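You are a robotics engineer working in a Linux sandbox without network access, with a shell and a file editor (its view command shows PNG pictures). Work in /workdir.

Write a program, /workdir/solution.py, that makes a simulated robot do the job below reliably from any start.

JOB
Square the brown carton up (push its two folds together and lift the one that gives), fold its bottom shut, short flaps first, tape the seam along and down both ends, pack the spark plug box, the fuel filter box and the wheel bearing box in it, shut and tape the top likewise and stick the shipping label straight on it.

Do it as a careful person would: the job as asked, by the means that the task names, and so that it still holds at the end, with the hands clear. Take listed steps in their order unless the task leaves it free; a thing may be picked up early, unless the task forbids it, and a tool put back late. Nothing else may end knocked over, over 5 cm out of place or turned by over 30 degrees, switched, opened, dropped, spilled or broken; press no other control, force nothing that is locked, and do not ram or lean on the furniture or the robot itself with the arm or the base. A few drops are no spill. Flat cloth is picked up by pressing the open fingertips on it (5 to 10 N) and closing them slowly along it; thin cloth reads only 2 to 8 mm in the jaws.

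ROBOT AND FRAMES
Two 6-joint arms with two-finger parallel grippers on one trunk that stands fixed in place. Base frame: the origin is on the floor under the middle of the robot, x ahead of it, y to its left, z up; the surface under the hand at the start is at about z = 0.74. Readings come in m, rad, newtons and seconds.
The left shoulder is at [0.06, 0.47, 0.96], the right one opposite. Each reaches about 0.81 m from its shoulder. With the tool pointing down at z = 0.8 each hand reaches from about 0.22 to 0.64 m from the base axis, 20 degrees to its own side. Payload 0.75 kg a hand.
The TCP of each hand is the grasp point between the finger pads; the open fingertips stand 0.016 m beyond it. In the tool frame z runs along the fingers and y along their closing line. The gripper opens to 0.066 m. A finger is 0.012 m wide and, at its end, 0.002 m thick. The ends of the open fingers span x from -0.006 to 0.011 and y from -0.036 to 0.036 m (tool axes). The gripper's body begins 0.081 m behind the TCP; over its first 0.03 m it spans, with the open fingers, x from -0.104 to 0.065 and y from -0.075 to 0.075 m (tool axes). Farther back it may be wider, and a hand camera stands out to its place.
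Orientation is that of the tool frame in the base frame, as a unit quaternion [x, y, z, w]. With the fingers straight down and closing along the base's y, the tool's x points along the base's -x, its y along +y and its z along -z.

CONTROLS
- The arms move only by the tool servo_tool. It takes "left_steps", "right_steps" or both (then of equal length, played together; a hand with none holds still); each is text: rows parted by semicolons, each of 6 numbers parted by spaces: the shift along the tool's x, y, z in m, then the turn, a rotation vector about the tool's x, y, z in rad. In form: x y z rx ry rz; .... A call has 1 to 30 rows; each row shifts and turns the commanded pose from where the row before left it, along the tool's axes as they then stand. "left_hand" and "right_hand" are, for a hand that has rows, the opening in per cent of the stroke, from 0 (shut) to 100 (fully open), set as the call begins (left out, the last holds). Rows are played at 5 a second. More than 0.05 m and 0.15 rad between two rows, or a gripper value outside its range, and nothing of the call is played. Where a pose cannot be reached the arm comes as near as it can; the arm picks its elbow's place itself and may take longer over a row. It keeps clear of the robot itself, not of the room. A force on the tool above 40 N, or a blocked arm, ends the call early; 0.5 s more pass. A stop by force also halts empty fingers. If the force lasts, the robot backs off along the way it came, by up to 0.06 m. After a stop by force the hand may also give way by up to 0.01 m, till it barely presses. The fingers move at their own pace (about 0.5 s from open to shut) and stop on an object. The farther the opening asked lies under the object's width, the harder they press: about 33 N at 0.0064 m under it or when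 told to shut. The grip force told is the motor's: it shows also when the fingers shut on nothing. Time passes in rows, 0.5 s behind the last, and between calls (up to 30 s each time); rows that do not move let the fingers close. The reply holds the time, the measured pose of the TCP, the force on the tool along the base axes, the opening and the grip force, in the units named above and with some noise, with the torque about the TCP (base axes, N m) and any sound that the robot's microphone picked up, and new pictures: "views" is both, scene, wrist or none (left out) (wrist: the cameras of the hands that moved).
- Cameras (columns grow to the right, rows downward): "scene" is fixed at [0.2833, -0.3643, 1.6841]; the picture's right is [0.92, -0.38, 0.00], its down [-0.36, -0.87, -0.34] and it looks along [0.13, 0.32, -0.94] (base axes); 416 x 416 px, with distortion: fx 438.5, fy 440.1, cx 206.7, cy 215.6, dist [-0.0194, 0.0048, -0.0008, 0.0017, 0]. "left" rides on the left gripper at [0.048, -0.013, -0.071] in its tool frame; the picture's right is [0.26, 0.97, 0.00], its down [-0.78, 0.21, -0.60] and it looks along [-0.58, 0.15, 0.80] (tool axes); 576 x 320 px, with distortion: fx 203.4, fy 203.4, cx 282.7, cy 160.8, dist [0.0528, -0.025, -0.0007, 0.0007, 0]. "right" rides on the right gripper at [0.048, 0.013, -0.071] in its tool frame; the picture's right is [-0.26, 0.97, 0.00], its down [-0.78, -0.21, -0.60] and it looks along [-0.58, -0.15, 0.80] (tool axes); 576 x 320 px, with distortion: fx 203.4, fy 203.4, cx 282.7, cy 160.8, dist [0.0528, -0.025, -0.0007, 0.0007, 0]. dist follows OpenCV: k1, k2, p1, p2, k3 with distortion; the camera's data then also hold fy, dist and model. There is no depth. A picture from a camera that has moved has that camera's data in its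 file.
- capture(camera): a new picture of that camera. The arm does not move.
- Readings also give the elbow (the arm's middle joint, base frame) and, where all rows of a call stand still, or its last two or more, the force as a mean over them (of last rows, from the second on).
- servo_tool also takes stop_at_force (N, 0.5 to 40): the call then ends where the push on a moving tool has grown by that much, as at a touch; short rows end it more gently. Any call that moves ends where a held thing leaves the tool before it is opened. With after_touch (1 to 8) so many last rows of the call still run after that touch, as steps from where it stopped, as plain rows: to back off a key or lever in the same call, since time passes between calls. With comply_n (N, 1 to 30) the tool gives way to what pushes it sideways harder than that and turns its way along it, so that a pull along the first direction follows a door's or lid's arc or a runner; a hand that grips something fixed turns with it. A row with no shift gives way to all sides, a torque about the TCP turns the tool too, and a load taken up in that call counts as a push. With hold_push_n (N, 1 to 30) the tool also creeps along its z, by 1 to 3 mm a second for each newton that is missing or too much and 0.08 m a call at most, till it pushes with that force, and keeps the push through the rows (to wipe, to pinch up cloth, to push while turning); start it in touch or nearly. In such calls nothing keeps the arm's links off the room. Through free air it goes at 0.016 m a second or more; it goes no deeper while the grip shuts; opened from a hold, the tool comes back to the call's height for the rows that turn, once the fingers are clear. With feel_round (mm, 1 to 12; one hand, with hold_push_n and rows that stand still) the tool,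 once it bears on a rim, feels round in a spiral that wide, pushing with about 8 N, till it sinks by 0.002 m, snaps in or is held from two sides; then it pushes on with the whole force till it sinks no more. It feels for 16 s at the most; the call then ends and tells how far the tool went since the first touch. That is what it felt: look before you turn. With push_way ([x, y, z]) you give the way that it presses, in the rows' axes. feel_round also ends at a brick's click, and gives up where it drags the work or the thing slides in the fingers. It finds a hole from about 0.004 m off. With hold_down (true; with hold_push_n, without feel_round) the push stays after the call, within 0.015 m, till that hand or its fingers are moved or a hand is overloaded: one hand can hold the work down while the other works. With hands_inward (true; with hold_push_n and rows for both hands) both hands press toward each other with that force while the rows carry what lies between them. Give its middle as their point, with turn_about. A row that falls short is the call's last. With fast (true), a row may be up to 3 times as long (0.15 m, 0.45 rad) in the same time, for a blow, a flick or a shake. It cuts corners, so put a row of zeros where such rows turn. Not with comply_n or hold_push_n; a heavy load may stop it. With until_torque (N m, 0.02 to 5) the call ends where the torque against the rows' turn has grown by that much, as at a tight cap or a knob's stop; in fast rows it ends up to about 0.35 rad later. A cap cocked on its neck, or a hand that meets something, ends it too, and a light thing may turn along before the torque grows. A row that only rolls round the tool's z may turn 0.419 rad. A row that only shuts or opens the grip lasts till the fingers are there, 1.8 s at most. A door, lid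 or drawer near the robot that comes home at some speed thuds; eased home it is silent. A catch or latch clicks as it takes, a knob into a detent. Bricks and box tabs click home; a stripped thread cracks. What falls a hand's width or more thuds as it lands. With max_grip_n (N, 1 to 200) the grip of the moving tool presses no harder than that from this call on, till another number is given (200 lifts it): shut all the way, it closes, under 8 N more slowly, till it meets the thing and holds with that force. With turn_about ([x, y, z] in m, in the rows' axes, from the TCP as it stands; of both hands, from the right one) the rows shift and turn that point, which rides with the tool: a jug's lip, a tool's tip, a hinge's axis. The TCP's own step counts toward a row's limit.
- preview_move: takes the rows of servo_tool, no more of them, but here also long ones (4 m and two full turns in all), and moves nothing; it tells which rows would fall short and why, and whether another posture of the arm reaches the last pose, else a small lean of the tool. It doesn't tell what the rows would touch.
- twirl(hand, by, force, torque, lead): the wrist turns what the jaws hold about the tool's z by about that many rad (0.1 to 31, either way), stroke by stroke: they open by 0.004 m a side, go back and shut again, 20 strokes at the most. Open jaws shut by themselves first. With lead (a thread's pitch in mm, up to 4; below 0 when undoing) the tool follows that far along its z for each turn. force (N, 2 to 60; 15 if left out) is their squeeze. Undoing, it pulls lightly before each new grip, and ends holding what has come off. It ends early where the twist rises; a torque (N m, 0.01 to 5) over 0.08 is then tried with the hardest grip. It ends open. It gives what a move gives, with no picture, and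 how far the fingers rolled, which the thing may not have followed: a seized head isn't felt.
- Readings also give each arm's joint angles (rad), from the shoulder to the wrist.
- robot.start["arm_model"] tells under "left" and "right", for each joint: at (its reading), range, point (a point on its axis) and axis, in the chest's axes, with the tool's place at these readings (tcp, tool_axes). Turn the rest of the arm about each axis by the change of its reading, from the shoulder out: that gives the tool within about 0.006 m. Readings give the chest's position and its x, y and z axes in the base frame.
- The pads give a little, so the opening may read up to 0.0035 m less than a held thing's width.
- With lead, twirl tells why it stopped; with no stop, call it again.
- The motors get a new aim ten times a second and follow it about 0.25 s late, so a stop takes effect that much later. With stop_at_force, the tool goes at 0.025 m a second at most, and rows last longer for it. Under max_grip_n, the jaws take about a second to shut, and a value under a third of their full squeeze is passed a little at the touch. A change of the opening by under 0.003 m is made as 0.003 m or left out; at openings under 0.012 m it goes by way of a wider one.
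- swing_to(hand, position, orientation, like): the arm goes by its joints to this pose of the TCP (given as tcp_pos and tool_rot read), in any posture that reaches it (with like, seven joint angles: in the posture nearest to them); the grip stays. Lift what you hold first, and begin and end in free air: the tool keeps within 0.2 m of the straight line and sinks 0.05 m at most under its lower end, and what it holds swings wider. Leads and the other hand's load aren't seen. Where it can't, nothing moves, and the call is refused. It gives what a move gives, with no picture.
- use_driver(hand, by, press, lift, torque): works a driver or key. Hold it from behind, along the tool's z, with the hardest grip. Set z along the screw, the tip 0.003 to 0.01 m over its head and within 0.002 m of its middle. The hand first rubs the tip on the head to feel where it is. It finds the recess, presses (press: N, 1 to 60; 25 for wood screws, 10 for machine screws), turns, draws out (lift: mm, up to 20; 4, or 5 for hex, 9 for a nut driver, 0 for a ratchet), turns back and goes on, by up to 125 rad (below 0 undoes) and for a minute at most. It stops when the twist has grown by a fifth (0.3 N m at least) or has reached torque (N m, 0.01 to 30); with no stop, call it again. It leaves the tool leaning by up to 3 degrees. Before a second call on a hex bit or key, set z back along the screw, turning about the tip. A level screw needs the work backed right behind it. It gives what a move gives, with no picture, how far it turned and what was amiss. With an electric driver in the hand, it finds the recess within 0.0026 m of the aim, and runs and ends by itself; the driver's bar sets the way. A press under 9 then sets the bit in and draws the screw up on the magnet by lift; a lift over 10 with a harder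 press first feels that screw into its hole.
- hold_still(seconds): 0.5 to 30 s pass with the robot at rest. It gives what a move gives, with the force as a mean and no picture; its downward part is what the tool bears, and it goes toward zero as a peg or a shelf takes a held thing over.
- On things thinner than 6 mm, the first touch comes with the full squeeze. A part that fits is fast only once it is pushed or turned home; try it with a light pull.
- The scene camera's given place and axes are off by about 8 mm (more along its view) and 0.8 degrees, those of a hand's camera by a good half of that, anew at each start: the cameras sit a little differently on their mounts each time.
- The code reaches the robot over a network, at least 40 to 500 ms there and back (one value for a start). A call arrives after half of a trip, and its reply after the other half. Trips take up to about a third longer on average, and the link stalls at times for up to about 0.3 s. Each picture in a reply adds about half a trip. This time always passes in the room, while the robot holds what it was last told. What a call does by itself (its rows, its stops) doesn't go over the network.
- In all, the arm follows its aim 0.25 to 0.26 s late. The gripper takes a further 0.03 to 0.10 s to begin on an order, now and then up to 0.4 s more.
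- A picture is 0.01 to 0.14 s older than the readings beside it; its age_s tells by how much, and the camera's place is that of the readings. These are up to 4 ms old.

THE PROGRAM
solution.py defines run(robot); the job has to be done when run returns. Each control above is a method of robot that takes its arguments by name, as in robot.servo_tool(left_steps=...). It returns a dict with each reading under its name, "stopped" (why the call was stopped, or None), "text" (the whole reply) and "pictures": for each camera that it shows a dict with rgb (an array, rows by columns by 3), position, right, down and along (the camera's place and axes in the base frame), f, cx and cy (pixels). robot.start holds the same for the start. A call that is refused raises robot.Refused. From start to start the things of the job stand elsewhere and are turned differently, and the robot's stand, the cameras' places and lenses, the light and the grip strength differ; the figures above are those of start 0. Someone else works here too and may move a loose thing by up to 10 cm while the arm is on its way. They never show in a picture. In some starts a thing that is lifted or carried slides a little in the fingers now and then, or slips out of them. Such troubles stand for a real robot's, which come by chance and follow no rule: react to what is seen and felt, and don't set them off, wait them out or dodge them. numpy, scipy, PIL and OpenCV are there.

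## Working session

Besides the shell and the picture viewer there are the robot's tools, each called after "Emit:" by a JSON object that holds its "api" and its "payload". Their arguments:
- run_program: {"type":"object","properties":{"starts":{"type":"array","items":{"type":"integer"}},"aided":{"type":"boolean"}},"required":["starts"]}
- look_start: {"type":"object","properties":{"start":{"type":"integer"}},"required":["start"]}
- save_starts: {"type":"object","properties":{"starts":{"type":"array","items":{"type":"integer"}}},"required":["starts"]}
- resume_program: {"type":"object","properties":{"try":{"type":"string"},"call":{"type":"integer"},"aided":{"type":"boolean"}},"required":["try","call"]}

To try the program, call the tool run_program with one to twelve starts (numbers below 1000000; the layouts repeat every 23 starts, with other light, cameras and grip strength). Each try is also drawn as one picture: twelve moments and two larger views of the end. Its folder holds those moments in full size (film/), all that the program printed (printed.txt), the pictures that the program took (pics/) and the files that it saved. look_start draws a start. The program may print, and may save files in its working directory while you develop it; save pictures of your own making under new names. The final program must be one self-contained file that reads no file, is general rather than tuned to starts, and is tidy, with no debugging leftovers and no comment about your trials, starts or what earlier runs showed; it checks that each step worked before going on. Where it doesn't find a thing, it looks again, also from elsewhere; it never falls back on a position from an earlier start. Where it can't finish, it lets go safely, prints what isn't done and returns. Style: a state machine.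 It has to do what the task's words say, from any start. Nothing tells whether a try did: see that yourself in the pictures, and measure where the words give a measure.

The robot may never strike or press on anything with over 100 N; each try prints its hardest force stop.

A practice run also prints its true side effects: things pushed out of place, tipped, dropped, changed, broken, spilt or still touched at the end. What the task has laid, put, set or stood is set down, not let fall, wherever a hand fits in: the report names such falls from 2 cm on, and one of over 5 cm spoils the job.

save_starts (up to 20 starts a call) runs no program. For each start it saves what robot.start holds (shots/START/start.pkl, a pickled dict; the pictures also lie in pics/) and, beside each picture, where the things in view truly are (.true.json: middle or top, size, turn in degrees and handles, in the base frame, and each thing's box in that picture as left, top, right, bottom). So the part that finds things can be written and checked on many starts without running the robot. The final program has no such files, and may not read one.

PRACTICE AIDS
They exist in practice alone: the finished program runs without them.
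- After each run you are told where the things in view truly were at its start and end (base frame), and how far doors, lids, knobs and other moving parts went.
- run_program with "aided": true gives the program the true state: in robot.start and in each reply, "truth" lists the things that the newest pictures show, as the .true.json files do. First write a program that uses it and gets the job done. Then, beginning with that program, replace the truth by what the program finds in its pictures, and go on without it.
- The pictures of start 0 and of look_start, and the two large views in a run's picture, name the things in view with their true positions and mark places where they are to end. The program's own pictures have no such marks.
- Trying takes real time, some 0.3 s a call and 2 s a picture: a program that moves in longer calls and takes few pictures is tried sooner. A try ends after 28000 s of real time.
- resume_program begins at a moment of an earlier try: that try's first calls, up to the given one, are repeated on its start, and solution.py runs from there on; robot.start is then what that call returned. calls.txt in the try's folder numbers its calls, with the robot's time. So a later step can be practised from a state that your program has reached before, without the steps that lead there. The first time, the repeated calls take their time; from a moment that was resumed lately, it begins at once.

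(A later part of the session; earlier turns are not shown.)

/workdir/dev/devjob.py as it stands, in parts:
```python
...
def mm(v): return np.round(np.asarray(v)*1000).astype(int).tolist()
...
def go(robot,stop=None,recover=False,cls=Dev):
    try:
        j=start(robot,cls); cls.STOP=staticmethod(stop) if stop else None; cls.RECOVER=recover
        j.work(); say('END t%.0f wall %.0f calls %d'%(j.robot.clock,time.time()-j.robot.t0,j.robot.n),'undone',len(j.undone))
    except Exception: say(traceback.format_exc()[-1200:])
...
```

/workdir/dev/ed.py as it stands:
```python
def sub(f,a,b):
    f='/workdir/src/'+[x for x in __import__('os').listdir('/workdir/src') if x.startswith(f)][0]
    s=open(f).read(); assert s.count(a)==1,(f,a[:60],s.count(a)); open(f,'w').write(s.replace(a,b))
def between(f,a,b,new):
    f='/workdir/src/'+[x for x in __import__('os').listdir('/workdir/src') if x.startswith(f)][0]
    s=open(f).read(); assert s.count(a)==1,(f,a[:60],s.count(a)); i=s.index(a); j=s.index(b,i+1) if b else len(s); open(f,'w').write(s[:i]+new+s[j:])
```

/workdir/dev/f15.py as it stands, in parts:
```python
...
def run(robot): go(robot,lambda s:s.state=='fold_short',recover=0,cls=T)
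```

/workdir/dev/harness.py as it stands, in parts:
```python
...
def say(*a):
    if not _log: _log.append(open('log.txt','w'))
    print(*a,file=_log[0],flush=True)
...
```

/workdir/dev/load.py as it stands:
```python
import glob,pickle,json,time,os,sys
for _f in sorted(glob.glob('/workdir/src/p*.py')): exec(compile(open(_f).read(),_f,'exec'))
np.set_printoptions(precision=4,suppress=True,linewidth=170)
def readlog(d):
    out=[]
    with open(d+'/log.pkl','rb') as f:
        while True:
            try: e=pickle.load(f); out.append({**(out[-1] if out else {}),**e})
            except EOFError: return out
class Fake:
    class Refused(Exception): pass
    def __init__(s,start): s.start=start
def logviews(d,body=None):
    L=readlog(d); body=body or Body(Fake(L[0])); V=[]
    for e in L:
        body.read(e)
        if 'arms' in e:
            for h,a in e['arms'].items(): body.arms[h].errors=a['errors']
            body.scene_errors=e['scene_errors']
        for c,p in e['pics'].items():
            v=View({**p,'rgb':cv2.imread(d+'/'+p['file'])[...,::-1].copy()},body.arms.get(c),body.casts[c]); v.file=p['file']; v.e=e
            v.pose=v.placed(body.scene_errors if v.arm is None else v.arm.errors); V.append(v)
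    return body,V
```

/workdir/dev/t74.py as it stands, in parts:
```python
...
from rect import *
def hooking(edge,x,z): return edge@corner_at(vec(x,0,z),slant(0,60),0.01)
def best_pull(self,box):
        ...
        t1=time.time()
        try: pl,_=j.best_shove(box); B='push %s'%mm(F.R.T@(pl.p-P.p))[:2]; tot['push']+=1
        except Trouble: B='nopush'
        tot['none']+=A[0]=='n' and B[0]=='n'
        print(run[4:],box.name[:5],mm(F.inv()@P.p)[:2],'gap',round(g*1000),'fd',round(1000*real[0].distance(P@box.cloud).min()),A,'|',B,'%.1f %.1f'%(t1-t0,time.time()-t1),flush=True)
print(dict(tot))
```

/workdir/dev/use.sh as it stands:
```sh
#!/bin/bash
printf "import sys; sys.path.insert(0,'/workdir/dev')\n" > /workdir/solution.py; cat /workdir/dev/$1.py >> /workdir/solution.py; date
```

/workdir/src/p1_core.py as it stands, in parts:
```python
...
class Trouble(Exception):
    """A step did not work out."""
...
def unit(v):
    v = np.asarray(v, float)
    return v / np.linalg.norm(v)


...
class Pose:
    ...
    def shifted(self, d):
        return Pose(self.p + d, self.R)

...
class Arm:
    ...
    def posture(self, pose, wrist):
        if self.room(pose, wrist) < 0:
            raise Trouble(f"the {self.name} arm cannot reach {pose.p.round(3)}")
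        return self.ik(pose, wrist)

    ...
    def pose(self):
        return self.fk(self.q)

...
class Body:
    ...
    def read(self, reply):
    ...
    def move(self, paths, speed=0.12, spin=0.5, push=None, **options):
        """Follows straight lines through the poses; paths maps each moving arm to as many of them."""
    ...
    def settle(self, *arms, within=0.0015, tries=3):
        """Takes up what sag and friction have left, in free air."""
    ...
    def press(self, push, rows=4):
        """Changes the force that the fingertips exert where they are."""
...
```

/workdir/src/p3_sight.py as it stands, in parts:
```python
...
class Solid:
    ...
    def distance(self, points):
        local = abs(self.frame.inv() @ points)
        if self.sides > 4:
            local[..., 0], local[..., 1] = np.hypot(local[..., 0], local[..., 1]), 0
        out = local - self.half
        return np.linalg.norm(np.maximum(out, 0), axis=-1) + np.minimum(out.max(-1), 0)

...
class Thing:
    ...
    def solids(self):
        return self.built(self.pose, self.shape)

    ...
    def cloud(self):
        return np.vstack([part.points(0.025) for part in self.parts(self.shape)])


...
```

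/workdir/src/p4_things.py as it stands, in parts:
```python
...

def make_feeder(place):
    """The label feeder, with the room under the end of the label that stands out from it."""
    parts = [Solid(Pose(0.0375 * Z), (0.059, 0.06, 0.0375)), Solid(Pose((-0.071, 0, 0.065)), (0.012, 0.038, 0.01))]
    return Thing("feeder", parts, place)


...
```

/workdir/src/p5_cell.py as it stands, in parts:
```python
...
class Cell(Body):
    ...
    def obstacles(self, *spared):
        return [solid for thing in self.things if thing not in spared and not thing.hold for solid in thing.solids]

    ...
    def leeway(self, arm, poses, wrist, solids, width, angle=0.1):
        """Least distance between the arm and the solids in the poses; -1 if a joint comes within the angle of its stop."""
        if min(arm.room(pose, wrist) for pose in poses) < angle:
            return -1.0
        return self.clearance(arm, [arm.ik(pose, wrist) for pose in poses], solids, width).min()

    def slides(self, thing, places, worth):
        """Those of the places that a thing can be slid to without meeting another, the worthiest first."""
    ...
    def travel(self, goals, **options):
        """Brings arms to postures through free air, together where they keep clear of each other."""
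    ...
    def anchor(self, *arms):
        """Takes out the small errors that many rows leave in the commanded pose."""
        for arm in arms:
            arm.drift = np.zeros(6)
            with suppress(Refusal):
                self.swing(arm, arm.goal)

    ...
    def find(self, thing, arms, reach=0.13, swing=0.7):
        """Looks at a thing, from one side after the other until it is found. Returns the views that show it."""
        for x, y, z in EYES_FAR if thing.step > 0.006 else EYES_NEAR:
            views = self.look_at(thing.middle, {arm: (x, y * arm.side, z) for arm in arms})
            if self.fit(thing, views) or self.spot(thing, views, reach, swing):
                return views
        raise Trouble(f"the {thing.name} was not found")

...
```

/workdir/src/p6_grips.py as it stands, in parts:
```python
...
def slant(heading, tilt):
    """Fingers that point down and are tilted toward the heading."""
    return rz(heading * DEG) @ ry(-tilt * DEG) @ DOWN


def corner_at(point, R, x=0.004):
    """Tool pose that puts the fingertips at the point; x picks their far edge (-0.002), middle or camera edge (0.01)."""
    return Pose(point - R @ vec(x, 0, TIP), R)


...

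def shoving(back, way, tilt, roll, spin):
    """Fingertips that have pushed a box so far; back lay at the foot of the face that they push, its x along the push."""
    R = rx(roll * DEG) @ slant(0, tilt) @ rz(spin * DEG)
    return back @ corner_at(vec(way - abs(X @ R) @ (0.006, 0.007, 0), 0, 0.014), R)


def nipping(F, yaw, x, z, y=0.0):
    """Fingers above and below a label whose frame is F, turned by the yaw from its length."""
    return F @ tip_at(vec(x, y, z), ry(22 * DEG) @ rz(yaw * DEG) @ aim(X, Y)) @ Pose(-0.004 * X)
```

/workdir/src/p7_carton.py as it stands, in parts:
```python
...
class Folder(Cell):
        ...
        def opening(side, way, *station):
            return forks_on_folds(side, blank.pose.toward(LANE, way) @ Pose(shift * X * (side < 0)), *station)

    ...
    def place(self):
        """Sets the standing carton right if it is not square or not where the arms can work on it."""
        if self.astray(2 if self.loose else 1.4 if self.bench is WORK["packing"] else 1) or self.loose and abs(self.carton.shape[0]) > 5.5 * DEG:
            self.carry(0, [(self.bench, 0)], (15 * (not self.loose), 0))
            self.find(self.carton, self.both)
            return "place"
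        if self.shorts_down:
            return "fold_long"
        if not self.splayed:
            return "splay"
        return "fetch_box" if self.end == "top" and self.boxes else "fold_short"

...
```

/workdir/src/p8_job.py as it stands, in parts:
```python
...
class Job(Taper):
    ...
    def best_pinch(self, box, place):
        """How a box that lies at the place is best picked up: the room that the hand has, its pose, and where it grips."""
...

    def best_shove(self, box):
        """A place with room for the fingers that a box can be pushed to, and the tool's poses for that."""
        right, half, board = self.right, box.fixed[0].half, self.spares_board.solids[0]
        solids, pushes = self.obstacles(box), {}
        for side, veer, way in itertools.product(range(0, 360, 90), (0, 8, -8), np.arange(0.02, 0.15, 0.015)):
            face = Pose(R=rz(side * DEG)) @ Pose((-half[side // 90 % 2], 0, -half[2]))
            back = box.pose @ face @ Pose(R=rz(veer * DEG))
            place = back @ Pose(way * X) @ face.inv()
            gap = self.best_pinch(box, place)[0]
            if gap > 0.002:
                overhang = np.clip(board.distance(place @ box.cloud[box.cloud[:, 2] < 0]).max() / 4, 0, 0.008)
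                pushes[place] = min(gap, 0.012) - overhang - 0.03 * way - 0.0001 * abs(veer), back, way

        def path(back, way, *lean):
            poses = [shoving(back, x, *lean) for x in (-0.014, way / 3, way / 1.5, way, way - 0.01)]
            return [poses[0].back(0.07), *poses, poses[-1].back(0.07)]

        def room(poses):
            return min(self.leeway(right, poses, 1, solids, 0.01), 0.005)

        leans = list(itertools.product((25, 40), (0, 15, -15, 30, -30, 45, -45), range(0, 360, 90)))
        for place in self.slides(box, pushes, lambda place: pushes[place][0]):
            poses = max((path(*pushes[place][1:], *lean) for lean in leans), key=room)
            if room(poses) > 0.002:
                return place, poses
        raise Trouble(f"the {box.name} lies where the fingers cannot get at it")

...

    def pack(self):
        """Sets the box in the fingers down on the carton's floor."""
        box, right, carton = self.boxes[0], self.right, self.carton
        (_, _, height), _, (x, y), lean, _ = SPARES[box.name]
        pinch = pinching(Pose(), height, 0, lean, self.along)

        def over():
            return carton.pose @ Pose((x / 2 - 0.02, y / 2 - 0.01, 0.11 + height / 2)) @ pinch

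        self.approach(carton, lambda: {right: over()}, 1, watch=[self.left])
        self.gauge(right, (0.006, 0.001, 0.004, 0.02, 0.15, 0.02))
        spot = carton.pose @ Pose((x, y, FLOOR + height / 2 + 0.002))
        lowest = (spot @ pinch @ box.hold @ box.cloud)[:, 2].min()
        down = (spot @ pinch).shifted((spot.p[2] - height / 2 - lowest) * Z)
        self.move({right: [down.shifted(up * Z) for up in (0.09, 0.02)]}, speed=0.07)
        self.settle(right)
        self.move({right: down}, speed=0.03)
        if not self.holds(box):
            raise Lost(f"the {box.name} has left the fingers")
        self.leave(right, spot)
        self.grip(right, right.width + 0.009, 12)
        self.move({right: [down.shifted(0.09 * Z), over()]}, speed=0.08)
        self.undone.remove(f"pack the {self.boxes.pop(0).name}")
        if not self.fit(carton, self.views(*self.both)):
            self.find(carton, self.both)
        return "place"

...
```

```bash
cd /workdir/dev; python3 - <<'E'
s=open('t74.py').read()
a=s.index('def hooking'); b=s.index('rng=np')
s=s[:a]+'''def hooking(edge,tilt,veer,x,z): return edge@corner_at(vec(x,0,z),slant(veer,tilt),0.01)
def best_pull(self,box):
    right,half,board=self.right,box.fixed[0].half,self.spares_board.solids[0]
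    pulls={}
    for side,way in itertools.product(range(4),np.arange(0.025,0.1,0.015)):
        edge=box.pose@Pose(R=rz(side*math.pi/2))@Pose((half[side%2],0,half[2]))
        place=box.pose.shifted(-way*edge.R[:,0])
        gap=self.best_pinch(box,place)[0]
        if gap>0.002:
            overhang=np.clip(board.distance(place@box.cloud[box.cloud[:,2]<0]).max()/4,0,0.008)
            pulls[place]=min(gap,0.012)-overhang-0.03*way,edge,way,min(0.035,2*half[1-side%2]-0.014)
    why=[]
    for place in self.slides(box,pulls,lambda p:pulls[p][0]):
      _,edge,way,w0=pulls[place]
      for veer,tilt,wrist in itertools.product((0,20,-20,35,-35),(60,52,44,36),(-1,1)):
            dip=-0.007*math.tan((74-tilt)*DEG); w=w0 if veer==0 else 0.004
            poses=[hooking(edge,tilt,veer,*s) for s in ((-0.05,0.03),(-0.02,0.005),(0.007,0.004),(0.007,dip),(0.007-way,dip),(-0.008-way,0.03))]
            a=self.leeway(right,poses,wrist,self.obstacles(box,self.feeder),w); b=self.leeway(right,poses,wrist,self.feeder.solids,w)
            if a>0 and b>-0.009: return place,(wrist,tilt,veer)
            why.append((round(a*1000),round(b*1000)))
    raise Trouble('%d %s'%(len(pulls),sorted(set(why))[-3:]))
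'''+s[b:]
s=s.replace("w%d'","w%s'").replace("pl,_=j.best_shove(box)","pl,_=j.best_shove(box) if A[0]=='n' else (P,0)").replace("        print(run[4:]","        if A[0]=='n' or w[1:]!=(60,0): print(run[4:]")
open('t74.py','w').write(s)
E
ls ../runs/108_start*/ck_*_fetch_box.pkl | cut -d/ -f3 | uniq | tr '\n' ' '; (timeout 550 python3 t74.py 1 108_start26 108_start28 108_start31 107_start0 107_start6 107_start9 107_start10 > /tmp/a.txt 2>&1 &  timeout 550 python3 t74.py 2 108_start34 108_start38 108_start39 107_start4 107_start14 107_start19 > /tmp/b.txt 2>&1; wait); cat /tmp/a.txt /tmp/b.txt | cut -c1-170
```

```text
108_start26 108_start28 108_start31 108_start34 108_start36 108_start38 108_start39 start26 fuel  [-86, -46] gap -16 fd 15 pull [-70, 5] w(-1, 60, 20) | push [0, 0] 0.4 0.0
start28 fuel  [-92, -78] gap -11 fd 21 pull [-70, 5] w(-1, 60, -20) | push [0, 0] 0.4 0.0
start28 fuel  [-71, -70] gap -16 fd 6 nopull 4 [] | nopush 0.3 1.6
start28 fuel  [-99, 5] gap -9 fd 25 pull [10, 69] w(1, 52, 0) | push [0, 0] 0.3 0.0
start28 fuel  [-104, 45] gap -2 fd 34 pull [5, 40] w(1, 52, 0) | push [0, 0] 0.3 0.0
start31 spark [-281, -2] gap -1 fd 212 pull [40, 5] w(-1, 44, 0) | push [0, 0] 0.3 0.0
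start31 fuel  [-83, 10] gap -15 fd 9 pull [-9, -69] w(-1, 60, -20) | push [0, 0] 0.3 0.0
start31 fuel  [-109, -1] gap -8 fd 36 pull [-40, -6] w(-1, 52, 0) | push [0, 0] 0.2 0.0
start31 fuel  [-91, -19] gap -8 fd 19 pull [-55, 4] w(-1, 44, 0) | push [0, 0] 0.2 0.0
start31 wheel [-84, 14] gap -7 fd 8 pull [-5, -100] w(-1, 52, -20) | push [0, 0] 2.2 0.0
start0 fuel  [-82, -56] gap -13 fd 15 pull [-69, -14] w(-1, 60, -20) | push [0, 0] 0.3 0.0
start0 fuel  [-99, -60] gap -7 fd 29 pull [-55, 2] w(-1, 44, 0) | push [0, 0] 0.3 0.0
start6 fuel  [-87, -3] gap -11 fd 12 pull [-54, 10] w(-1, 44, 0) | push [0, 0] 0.4 0.0
start6 fuel  [-123, 9] gap -2 fd 52 nopull 9 [] | nopush 0.2 3.1
start6 fuel  [-74, -57] gap -16 fd 7 pull [-17, 99] w(-1, 52, 20) | push [0, 0] 1.0 0.0
start9 fuel  [-70, -78] gap -16 fd 6 nopull 3 [] | nopush 0.2 1.1
start10 fuel  [-104, -64] gap -5 fd 35 pull [-55, 1] w(-1, 60, -35) | push [0, 0] 0.4 0.0
start10 fuel  [-77, -57] gap -21 fd 8 nopull 3 [(-2, -11), (-1, -10), (1, -10)] | nopush 0.7 1.8
start10 fuel  [-82, -39] gap -16 fd 12 nopull 5 [(-16, -14), (-16, -8), (-16, -2)] | nopush 0.5 1.3
start10 wheel [-126, -6] gap 0 fd 49 pull [3, 25] w(-1, 44, 0) | push [0, 0] 0.4 0.0
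start10 wheel [-83, 50] gap -7 fd 8 pull [8, 54] w(-1, 52, 20) | push [0, 0] 1.4 0.0
{'all': 294, 'cramped': 49, 'pull': 44, 'push': 44, 'none': 5}
start34 spark [-196, 78] gap -1 fd 129 pull [-25, -2] w(-1, 52, 0) | push [0, 0] 0.4 0.0
start34 fuel  [-75, -62] gap -12 fd 7 pull [-70, -7] w(-1, 60, -20) | push [0, 0] 0.4 0.0
start34 wheel [-86, 58] gap -8 fd 9 pull [-2, 25] w(-1, 36, 0) | push [0, 0] 0.7 0.0
start39 fuel  [-92, 16] gap -9 fd 22 pull [1, 40] w(-1, 36, 0) | push [0, 0] 0.4 0.0
start4 fuel  [-95, -62] gap -7 fd 26 pull [-55, -2] w(-1, 60, -20) | push [0, 0] 0.4 0.0
start4 fuel  [-87, -76] gap -11 fd 14 nopull 4 [(-7, 6), (-6, -2), (-5, 7)] | nopush 1.3 5.3
start4 wheel [-87, 70] gap -1 fd 12 pull [0, 25] w(-1, 44, 0) | push [0, 0] 0.7 0.0
start14 spark [-196, -59] gap -3 fd 132 pull [-9, 69] w(-1, 52, 0) | push [0, 0] 0.4 0.0
start14 fuel  [-81, -58] gap -16 fd 10 pull [-70, 2] w(-1, 60, -20) | push [0, 0] 0.4 0.0
start14 wheel [-88, 34] gap -1 fd 9 pull [-25, 4] w(-1, 60, 20) | push [0, 0] 0.7 0.0
start14 wheel [-83, 19] gap -9 fd 7 pull [5, 70] w(-1, 44, 35) | push [0, 0] 2.4 0.0
start19 fuel  [-101, 30] gap -1 fd 31 pull [8, 100] w(-1, 36, 0) | push [0, 0] 0.4 0.0
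start19 fuel  [-92, -12] gap -8 fd 19 pull [-55, 7] w(-1, 44, 0) | push [0, 0] 0.4 0.0
{'all': 252, 'cramped': 42, 'pull': 41, 'push': 41, 'none': 1}
```

```bash
cd /workdir/dev; python3 - <<'E'
from ed import *
between('p8','    def best_shove(self, box):','    def pack(self):','''    def best_pull(self, box):
        """A place with room for the fingers that a box can be drawn to; the tool's poses, the wrist's way and the opening."""
        right, half, board, pulls = self.right, box.fixed[0].half, self.spares_board.solids[0], {}
        for side, way in itertools.product(range(4), np.arange(0.025, 0.11, 0.015)):
            edge = box.pose @ Pose(R=rz(side * math.pi / 2)) @ Pose((half[side % 2], 0, half[2]))
            place = box.pose.shifted(-way * edge.R[:, 0])
            gap = self.best_pinch(box, place)[0]
            if gap > 0.002:
                overhang = np.clip(board.distance(place @ box.cloud[box.cloud[:, 2] < 0]).max() / 4, 0, 0.008)
                pulls[place] = min(gap, 0.012) - overhang - 0.03 * way, edge, way, min(0.035, 2 * half[1 - side % 2] - 0.014)
        solids, places = self.obstacles(box, self.feeder), list(self.slides(box, pulls, lambda place: pulls[place][0]))
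        for veer, place, tilt, wrist in itertools.product((0, 20, -20), places, (60, 52, 44, 36), (-1, 1)):
            _, edge, way, width = pulls[place]
            poses, width = hooking(edge, way, veer, tilt), 0.004 if veer else width
            if (self.leeway(right, poses, wrist, solids, width) > 0
                    and self.leeway(right, poses, wrist, self.feeder.solids, width) > -FEEDER_MARGIN):
                return place, poses, wrist, width
        raise Trouble(f"the {box.name} lies where the fingers cannot get at it")

    def free_box(self):
        """Hooks the fingers over a box that lies too close to something, and draws it out into the open."""
        box, right = self.boxes[0], self.right
        goal, (before, near, over, hooked, drawn, away), wrist, width = self.best_pull(box)
        self.travel({right: right.posture(before, wrist)}, right_hand=100 * width / STROKE)
        self.anchor(right)
        self.move({right: near}, speed=0.05)
        self.settle(right)
        self.move({right: [over, hooked]}, speed=0.02)
        self.press({right: -5 * Z})
        self.move({right: drawn}, speed=0.02, push={right: 2.5 * unit(drawn.p - hooked.p) - 5 * Z})
        self.press({right: 0 * Z})
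        self.move({right: away}, speed=0.05)
        box.pose = goal
        return "fetch_box"

''')
between('p6','def shoving(','def nipping(','''def hooking(edge, way, veer, tilt):
    """Poses of fingers that reach across a box, dip behind its far upper edge, draw it back so far, and rise from it."""
    dip = -0.007 * math.tan((74 - tilt) * DEG)
    stations = ((-0.05, 0.03), (-0.02, 0.005), (0.007, 0.004), (0.007, dip), (0.007 - way, dip), (-0.008 - way, 0.03))
    return [edge @ corner_at(vec(x, 0, z), slant(veer, tilt), 0.01) for x, z in stations]


''')
sub('p4','''def make_feeder(place):
    """The label feeder, with the room under the end of the label that stands out from it."""''','''FEEDER_MARGIN = 0.009


def make_feeder(place):
    """The label feeder with a margin round it, and the room under the end of the label that stands out from it."""''')
E
cat > f15.py <<'E'
from devjob import *
def shoving(back, way, tilt, roll, spin):
    R = rx(roll * DEG) @ slant(0, tilt) @ rz(spin * DEG)
    return back @ corner_at(vec(way - abs(X @ R) @ (0.006, 0.007, 0), 0, 0.014), R)
class T(Dev):
    def shove(s,box,way):
        r=s.right; s.find(box,[r],swing=1.5); n=np.linalg.norm(way); half=box.fixed[0].half
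        side=round(math.atan2(*(way@box.pose.R)[1::-1])/DEG/90)*90%360
        back=box.pose@Pose(R=rz(side*DEG))@Pose((-half[side//90%2],0,-half[2]))
        P=[shoving(back,x,25,0,0) for x in (-0.012,n,n-0.01)]
        s.travel({r:r.posture(P[0].back(0.07),1)},right_hand=21); s.anchor(r); s.move({r:P[0]},speed=0.05); s.settle(r); s.move({r:P[1:]},speed=0.03); s.move({r:P[2].back(0.07)})
        box.pose=box.pose.shifted(way); say('goal',mm(box.pose.p)); s.find(box,[r],swing=1.5)
    def best_pull(s,box):
        r=super().best_pull(box); say('pull',mm(r[0].p-box.pose.p),'z',np.round(r[1][0].R[:,2],2),r[2:]); return r
    def fetch_box(s):
        if not getattr(s,'shoved',0):
            s.things.remove(s.feeder); s.feeder=make_feeder(s.feeder.pose); s.things.append(s.feeder)
        if len(s.boxes)==2 and not getattr(s,'shoved',0):
            s.shoved=1; green=s.boxes[0]; F=s.feeder.pose; loc=lambda b:F.inv()@b.pose.p
            s.shove(green,F.R@X*(-0.051-0.018-GAP-loc(green)[0]))
        return super().fetch_box()
GAP=0.013
def run(robot): go(robot,lambda s:s.state=='fold_short',recover=1,cls=T)
E
./use.sh f15; ls ../runs/108_start{26,31,39}/ck_*_fetch_box.pkl ../runs/111_start64/ck_*fetch_box.pkl
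```

```text
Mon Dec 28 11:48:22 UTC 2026
../runs/108_start26/ck_361_fetch_box.pkl
../runs/108_start26/ck_392_fetch_box.pkl
../runs/108_start26/ck_421_fetch_box.pkl
../runs/108_start31/ck_324_fetch_box.pkl
../runs/108_start31/ck_350_fetch_box.pkl
../runs/108_start31/ck_380_fetch_box.pkl
../runs/108_start39/ck_345_fetch_box.pkl
../runs/108_start39/ck_377_fetch_box.pkl
../runs/108_start39/ck_406_fetch_box.pkl
../runs/111_start64/ck_293_fetch_box.pkl
../runs/111_start64/ck_321_fetch_box.pkl
../runs/111_start64/ck_352_fetch_box.pkl
```

Emit:
{"api": "resume_program", "payload": {"try": "108_start31", "call": 350, "aided": true}}

```text
start 31: the program ran to its end; ended at 772 s after 94 calls; force stops 0; side effects: none; picture: runs/115_start31/film.png
truly, at the start (base frame, m): spark plug box middle [0.349, -0.247, 0.759], turned -176.0 degrees; brown carton inside top [0.407, 0.082, 0.818], turned -98.0 degrees; fuel filter box middle [0.329, -0.324, 0.763], turned -176.0 degrees; wheel bearing box middle [0.439, -0.322, 0.758], turned -176.0 degrees; shipping label middle [0.372, -0.451, 0.821], turned -176.0 degrees; brown carton front bottom flap middle [0.363, 0.088, 0.742], turned to 0.0 degrees (shut 90.0, open 0.0); brown carton left bottom flap middle [0.371, 0.122, 0.748], turned to 0.0 degrees (shut 90.0, open 0.0); brown carton back bottom flap middle [0.343, -0.061, 0.751], turned to 0.0 degrees (shut 90.0, open 0.0); brown carton left wall middle [0.455, 0.111, 0.748], turned to 2.0 degrees (shut 90.0, open 0.0); brown carton back wall middle [0.431, -0.072, 0.751], turned to 178.0 degrees (shut 90.0, open 0.0); brown carton right bottom flap middle [0.342, -0.096, 0.744], turned to -0.0 degrees (shut 90.0, open 0.0); spares board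 middle [0.387, -0.37, 0.743], turned -176.0 degrees; brown carton left top flap middle [0.54, 0.1, 0.748], turned to 0.0 degrees (shut 90.0, open 0.0); brown carton front top flap middle [0.539, 0.064, 0.742], turned to 0.0 degrees (shut 90.0, open 0.0); label feeder middle [0.374, -0.477, 0.783], turned -176.0 degrees; brown carton back top flap middle [0.519, -0.084, 0.751], turned to 0.0 degrees (shut 90.0, open 0.0)
truly, at the end (base frame, m): brown carton middle [0.314, 0.085, 0.792], turned 21.0 degrees; spark plug box middle [0.358, 0.033, 0.759], turned -160.0 degrees; brown carton inside top [0.341, 0.013, 0.748], turned 21.0 degrees; fuel filter box middle [0.377, -0.003, 0.763], turned -159.0 degrees; wheel bearing box middle [0.297, -0.006, 0.759], turned -158.0 degrees; shipping label middle [0.372, -0.451, 0.821], turned -176.0 degrees; brown carton left top flap middle [0.24, -0.027, 0.877], turned to 0.2 degrees (shut 90.0, open 0.0); brown carton back top flap middle [0.386, -0.089, 0.86], turned to -64.0 degrees (shut 90.0, open 0.0); brown carton front top flap middle [0.301, 0.117, 0.86], turned to -64.4 degrees (shut 90.0, open 0.0); brown carton right top flap middle [0.448, 0.055, 0.877], turned to 0.0 degrees (shut 90.0, open 0.0); brown carton back wall middle [0.374, -0.057, 0.792], turned to 92.0 degrees (shut 90.0, open 0.0); brown carton left wall middle [0.24, -0.027, 0.792], turned to 88.0 degrees (shut 90.0, open 0.0); brown carton left bottom flap middle [0.275, -0.012, 0.746], turned to 89.9 degrees (shut 90.0, open 0.0); brown carton back bottom flap middle [0.36, -0.021, 0.742], turned to 90.2 degrees (shut 90.0, open 0.0); brown carton front bottom flap middle [0.327, 0.049, 0.742], turned to 90.2 degrees (shut 90.0, open 0.0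); brown carton right wall middle [0.448, 0.054, 0.792], turned to 88.0 degrees (shut 90.0, open 0.0)
truly, parts that move: brown carton front bottom flap turns from 90 (shut) to 0 (open) degrees: 0 at the start, -44.4 to 90.3 on the way, 90.2 at the end; brown carton left bottom flap turns from 90 (shut) to 0 (open) degrees: 0 at the start, 0 to 153.2 on the way, 89.9 at the end; brown carton back bottom flap turns from 90 (shut) to 0 (open) degrees: 0 at the start, -43.7 to 90.3 on the way, 90.2 at the end; brown carton left wall turns from 90 (shut) to 0 (open) degrees: 2 at the start, 2 to 135 on the way, 88 at the end; brown carton back wall turns from 90 (shut) to 0 (open) degrees: 178 at the start, 45 to 178 on the way, 92 at the end; brown carton right bottom flap turns from 90 (shut) to 0 (open) degrees: -0 at the start, -0 to 152.4 on the way, 89.9 at the end; brown carton left top flap turns from 90 (shut) to 0 (open) degrees: 0 at the start, 0 to 0.2 on the way, 0.2 at the end; brown carton front top flap turns from 90 (shut) to 0 (open) degrees: 0 at the start, -114.2 to 2.1 on the way, -64.4 at the end
Not done: shut and tape its top; stick the label straight on it.
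```

```bash
cd /workdir; cut -c1-200 runs/115_start31/log.txt | head -60; cat dev/t72.py
```

```text
RESUMED (np.float64(0.0), '108_start31', 'ck_350_fetch_box.pkl')
== fetch_box top call 350 t626
 353 fit fuel f ok v2 0.85/87 d1,0.1 [329, -320, 763] h3.8 TRUE [329, -324, 763] y-176
goal [334, -393, 763]
 361 fit fuel f ok v2 0.88/58 d2,0.3 [336, -392, 763] h3.5 TRUE [335, -395, 763] y-176
 364 fit fuel f ok v2 0.84/58 d0,0.2 [336, -392, 763] h3.6 TRUE [335, -395, 763] y-176
== free_box top call 365 t653
pull [-4, 70, 0] z [ 0.05 -0.79 -0.62] (-1, 0.035)
== fetch_box top call 374 t676
 377 fit wheel  ok v2 0.86/99 d0,0.2 [439, -317, 758] h93.5 TRUE [439, -322, 758] y-176
 380 fit fuel f ok v2 0.72/76 d6,0.5 [333, -328, 763] h4.1 TRUE [332, -331, 763] y-176
 384 fit fuel f ok v2 0.85/48 d0,0.0 [333, -327, 763] h4.1 TRUE [332, -331, 763] y-176
== pack top call 391 t701
 397 fit carton ok v3 0.65/311 d0,0.3 [340, 20, 792] h21.5 [2, 1, 1, -63, -64] TRUE [343, 18, 792] h20.7 s2.3 Bb90 Bt-64 Fb90 Ft-64 Lb90
 398 gauge [2, -1, 0] [0.1, -0.9, -0.0] [] TRUE [0, -6, 4] yaw-1 tilt0
 406 fit carton ok v3 0.75/325 d3,0.5 [341, 16, 792] h22.1 [2, 1, 1, -62, -64] TRUE [344, 14, 792] h21.3 s1.6 Bb90 Bt-64 Fb90 Ft-64 Lb90
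== place top call 407 t724
== fetch_box top call 407 t724
 410 fit wheel  ok v2 0.93/58 d1,0.2 [439, -317, 758] h93.7 TRUE [439, -321, 758] y-176
 415 fit wheel  NO v2 0.00/50 d10,2.3 [431, -311, 758] h96.0 TRUE [423, -230, 758] y-177
 418 fit wheel  NO v2 0.00/75 d23,1.9 [462, -322, 758] h95.6 TRUE [423, -230, 758] y-177
 418 fit wheel  ok v2 0.93/14 d4,0.3 [423, -226, 758] h93.3 TRUE [423, -230, 758] y-177
 423 fit wheel  ok v2 0.81/59 d0,0.4 [423, -226, 758] h92.9 TRUE [423, -230, 758] y-177
== pack top call 430 t751
 435 fit carton ok v3 0.75/307 d0,0.0 [341, 16, 792] h22.1 [2, 1, 0, -62, -64] TRUE [344, 14, 792] h21.3 s1.6 Bb90 Bt-64 Fb90 Ft-64 Lb90
 436 gauge [1, -2, -3] [-0.1, 0.5, 0.8] [] TRUE [-1, -6, -1] yaw1 tilt0
 443 fit carton ok v3 0.78/299 d0,0.0 [341, 16, 792] h22.1 [2, 1, 0, -62, -64] TRUE [344, 14, 792] h21.3 s1.6 Bb90 Bt-64 Fb90 Ft-64 Lb90
== place top call 444 t771
STOP before fold_short top call 444 t771
END t771 wall 131 calls 444 undone 2
"""final places of the boxes in the carton's frame, and the z miss at set-down"""
from rect import *
for run in sys.argv[1:]:
    run=os.path.basename(run); E=entries(run); cks=sorted(glob.glob('/workdir/runs/%s/ck_*_fold_short.pkl'%run))
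    ends=[int(m) for m in __import__('re').findall(r'== pack top call (\d+)',open('/workdir/runs/%s/log.txt'%run).read())]
    if not ends: continue
    T={}
    for n in sorted(E):
        if n>ends[-1]+22: break
        T.update({t['name']:t for t in E[n].get('truth') or []})
    W=[vec(*T['brown carton '+w]['centre']) for w in ('left wall','right wall')]; x=W[1]-W[0]; x*=np.sign(x[0])
    K=flat(*(np.mean(W,0))[:2],math.atan2(x[1],x[0]),0.7475)
    print(run,' '.join('%s %s y%.0f t%.0f'%(b[:5],mm(K.inv()@vec(*T[b]['centre'])),wrap(T[b]['yaw']-K.yaw/DEG,90),T[b]['tilt']) for b in SPARES))
```

```bash
cd /workdir/dev; python3 t72.py ../runs/115*; cat dry2.sh; cat build.sh; cat f7.py; ./use.sh f7; timeout 560 ./dry2.sh 2>&1 | tail -30 | cut -c1-200
```

```text
115_start31 spark [20, 13, 11] y-1 t3 fuel  [25, -27, 15] y-0 t4 wheel [-51, -1, 11] y1 t0
#!/bin/bash
cd /workdir; python3 dev/dryjob.py 0 2 4 6 7 > v/d1.txt 2>&1 & python3 dev/dryjob.py 8 9 10 15 18 > v/d2.txt 2>&1; wait; cat v/d1.txt v/d2.txt | grep -E "${1:-.}"
#!/bin/bash
cat /workdir/src/p*.py > /workdir/solution.py; cd /workdir; python3 -c "import ast;ast.parse(open('solution.py').read())" && wc solution.py
from devjob import *
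def run(robot): go(robot,recover=2)
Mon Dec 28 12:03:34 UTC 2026
fetch_labelt r:feeder -8(2@344)
press_labelt l:bend 25(2); l:carton 0(2@405); :apart 20(4@405)
finisht l:bend 29(6)
check_seamb l:room 6(2)
stand_upb r:wheel b 11(7@183)
stick_labelt r:q4 17(7)
8: t785 p129 d0 nip30; 9: t785 p129 d0 nip0; 10: t789 p129 d0 nip0; 15: t803 p135 d1 nip0; 18: t783 p129 d0 nip-10; 
squareb r:board -3(9@123); l:table -0(8@121); r:table 3(9@123); r:wheel b 8(9@121)
stand_upb r:spark p 12(8@183); r:wheel b 11(9@183)
splayb :apart 11(8@249)
fold_shortb :apart 16(8@281)
fold_longb :apart 19(15@304)
fetch_gunb l:board -3(8@36); l:tape gu 7(8@25); l:table -4(9@36); l:room 4(18)
tapeb l:q4 11(15); :apart 14(18@97); l:stand 9(9@81)
return_gunb l:board 6(9@129); l:tape gu -5(9@131); l:room 4(18)
stand_upt l:stand* 22(15@184); l:room 8(18); r:label 9(18@183); r:feeder 9(18@183)
splayt :apart 11(18@251)
fetch_boxt r:spark p 8(9@248); r:board 10(10@255); r:fuel fi 8(9@248); r:wheel b 8(9@248); r:tub 2(10@255)
packt r:carton -1(8@309); r:table 9(9@309); r:spark p -0(9@313); r:fuel fi -0(8@313); r:wheel b -0(9@313); r:carton* 5(10@302); r:tub* 9(10@302)
fold_shortt :apart 16(8@281)
fold_longt :apart 15(18@304); r:bend 29(18)
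placet r:room 7(18); l:stand 24(8@190); l:tape gu 11(10@190)
fetch_gunt l:board -3(8@36); l:tape gu 7(8@25); l:table -4(9@36); l:room 4(18)
tapet l:stand 16(9@84); :apart 14(8@97); r:bend 40(18)
return_gunt l:board 6(9@129); l:tape gu -5(9@131); l:room 4(18)
fetch_labelt r:stand* 17(8@343); r:stand 18(8@344); r:feeder -8(10@344)
press_labelt l:bend 24(15); l:carton 0(8@405)
finisht l:bend 29(15)
make_roomb l:table 7(15@93); r:table 7(15@93)
check_seamb l:room 7(18)
```

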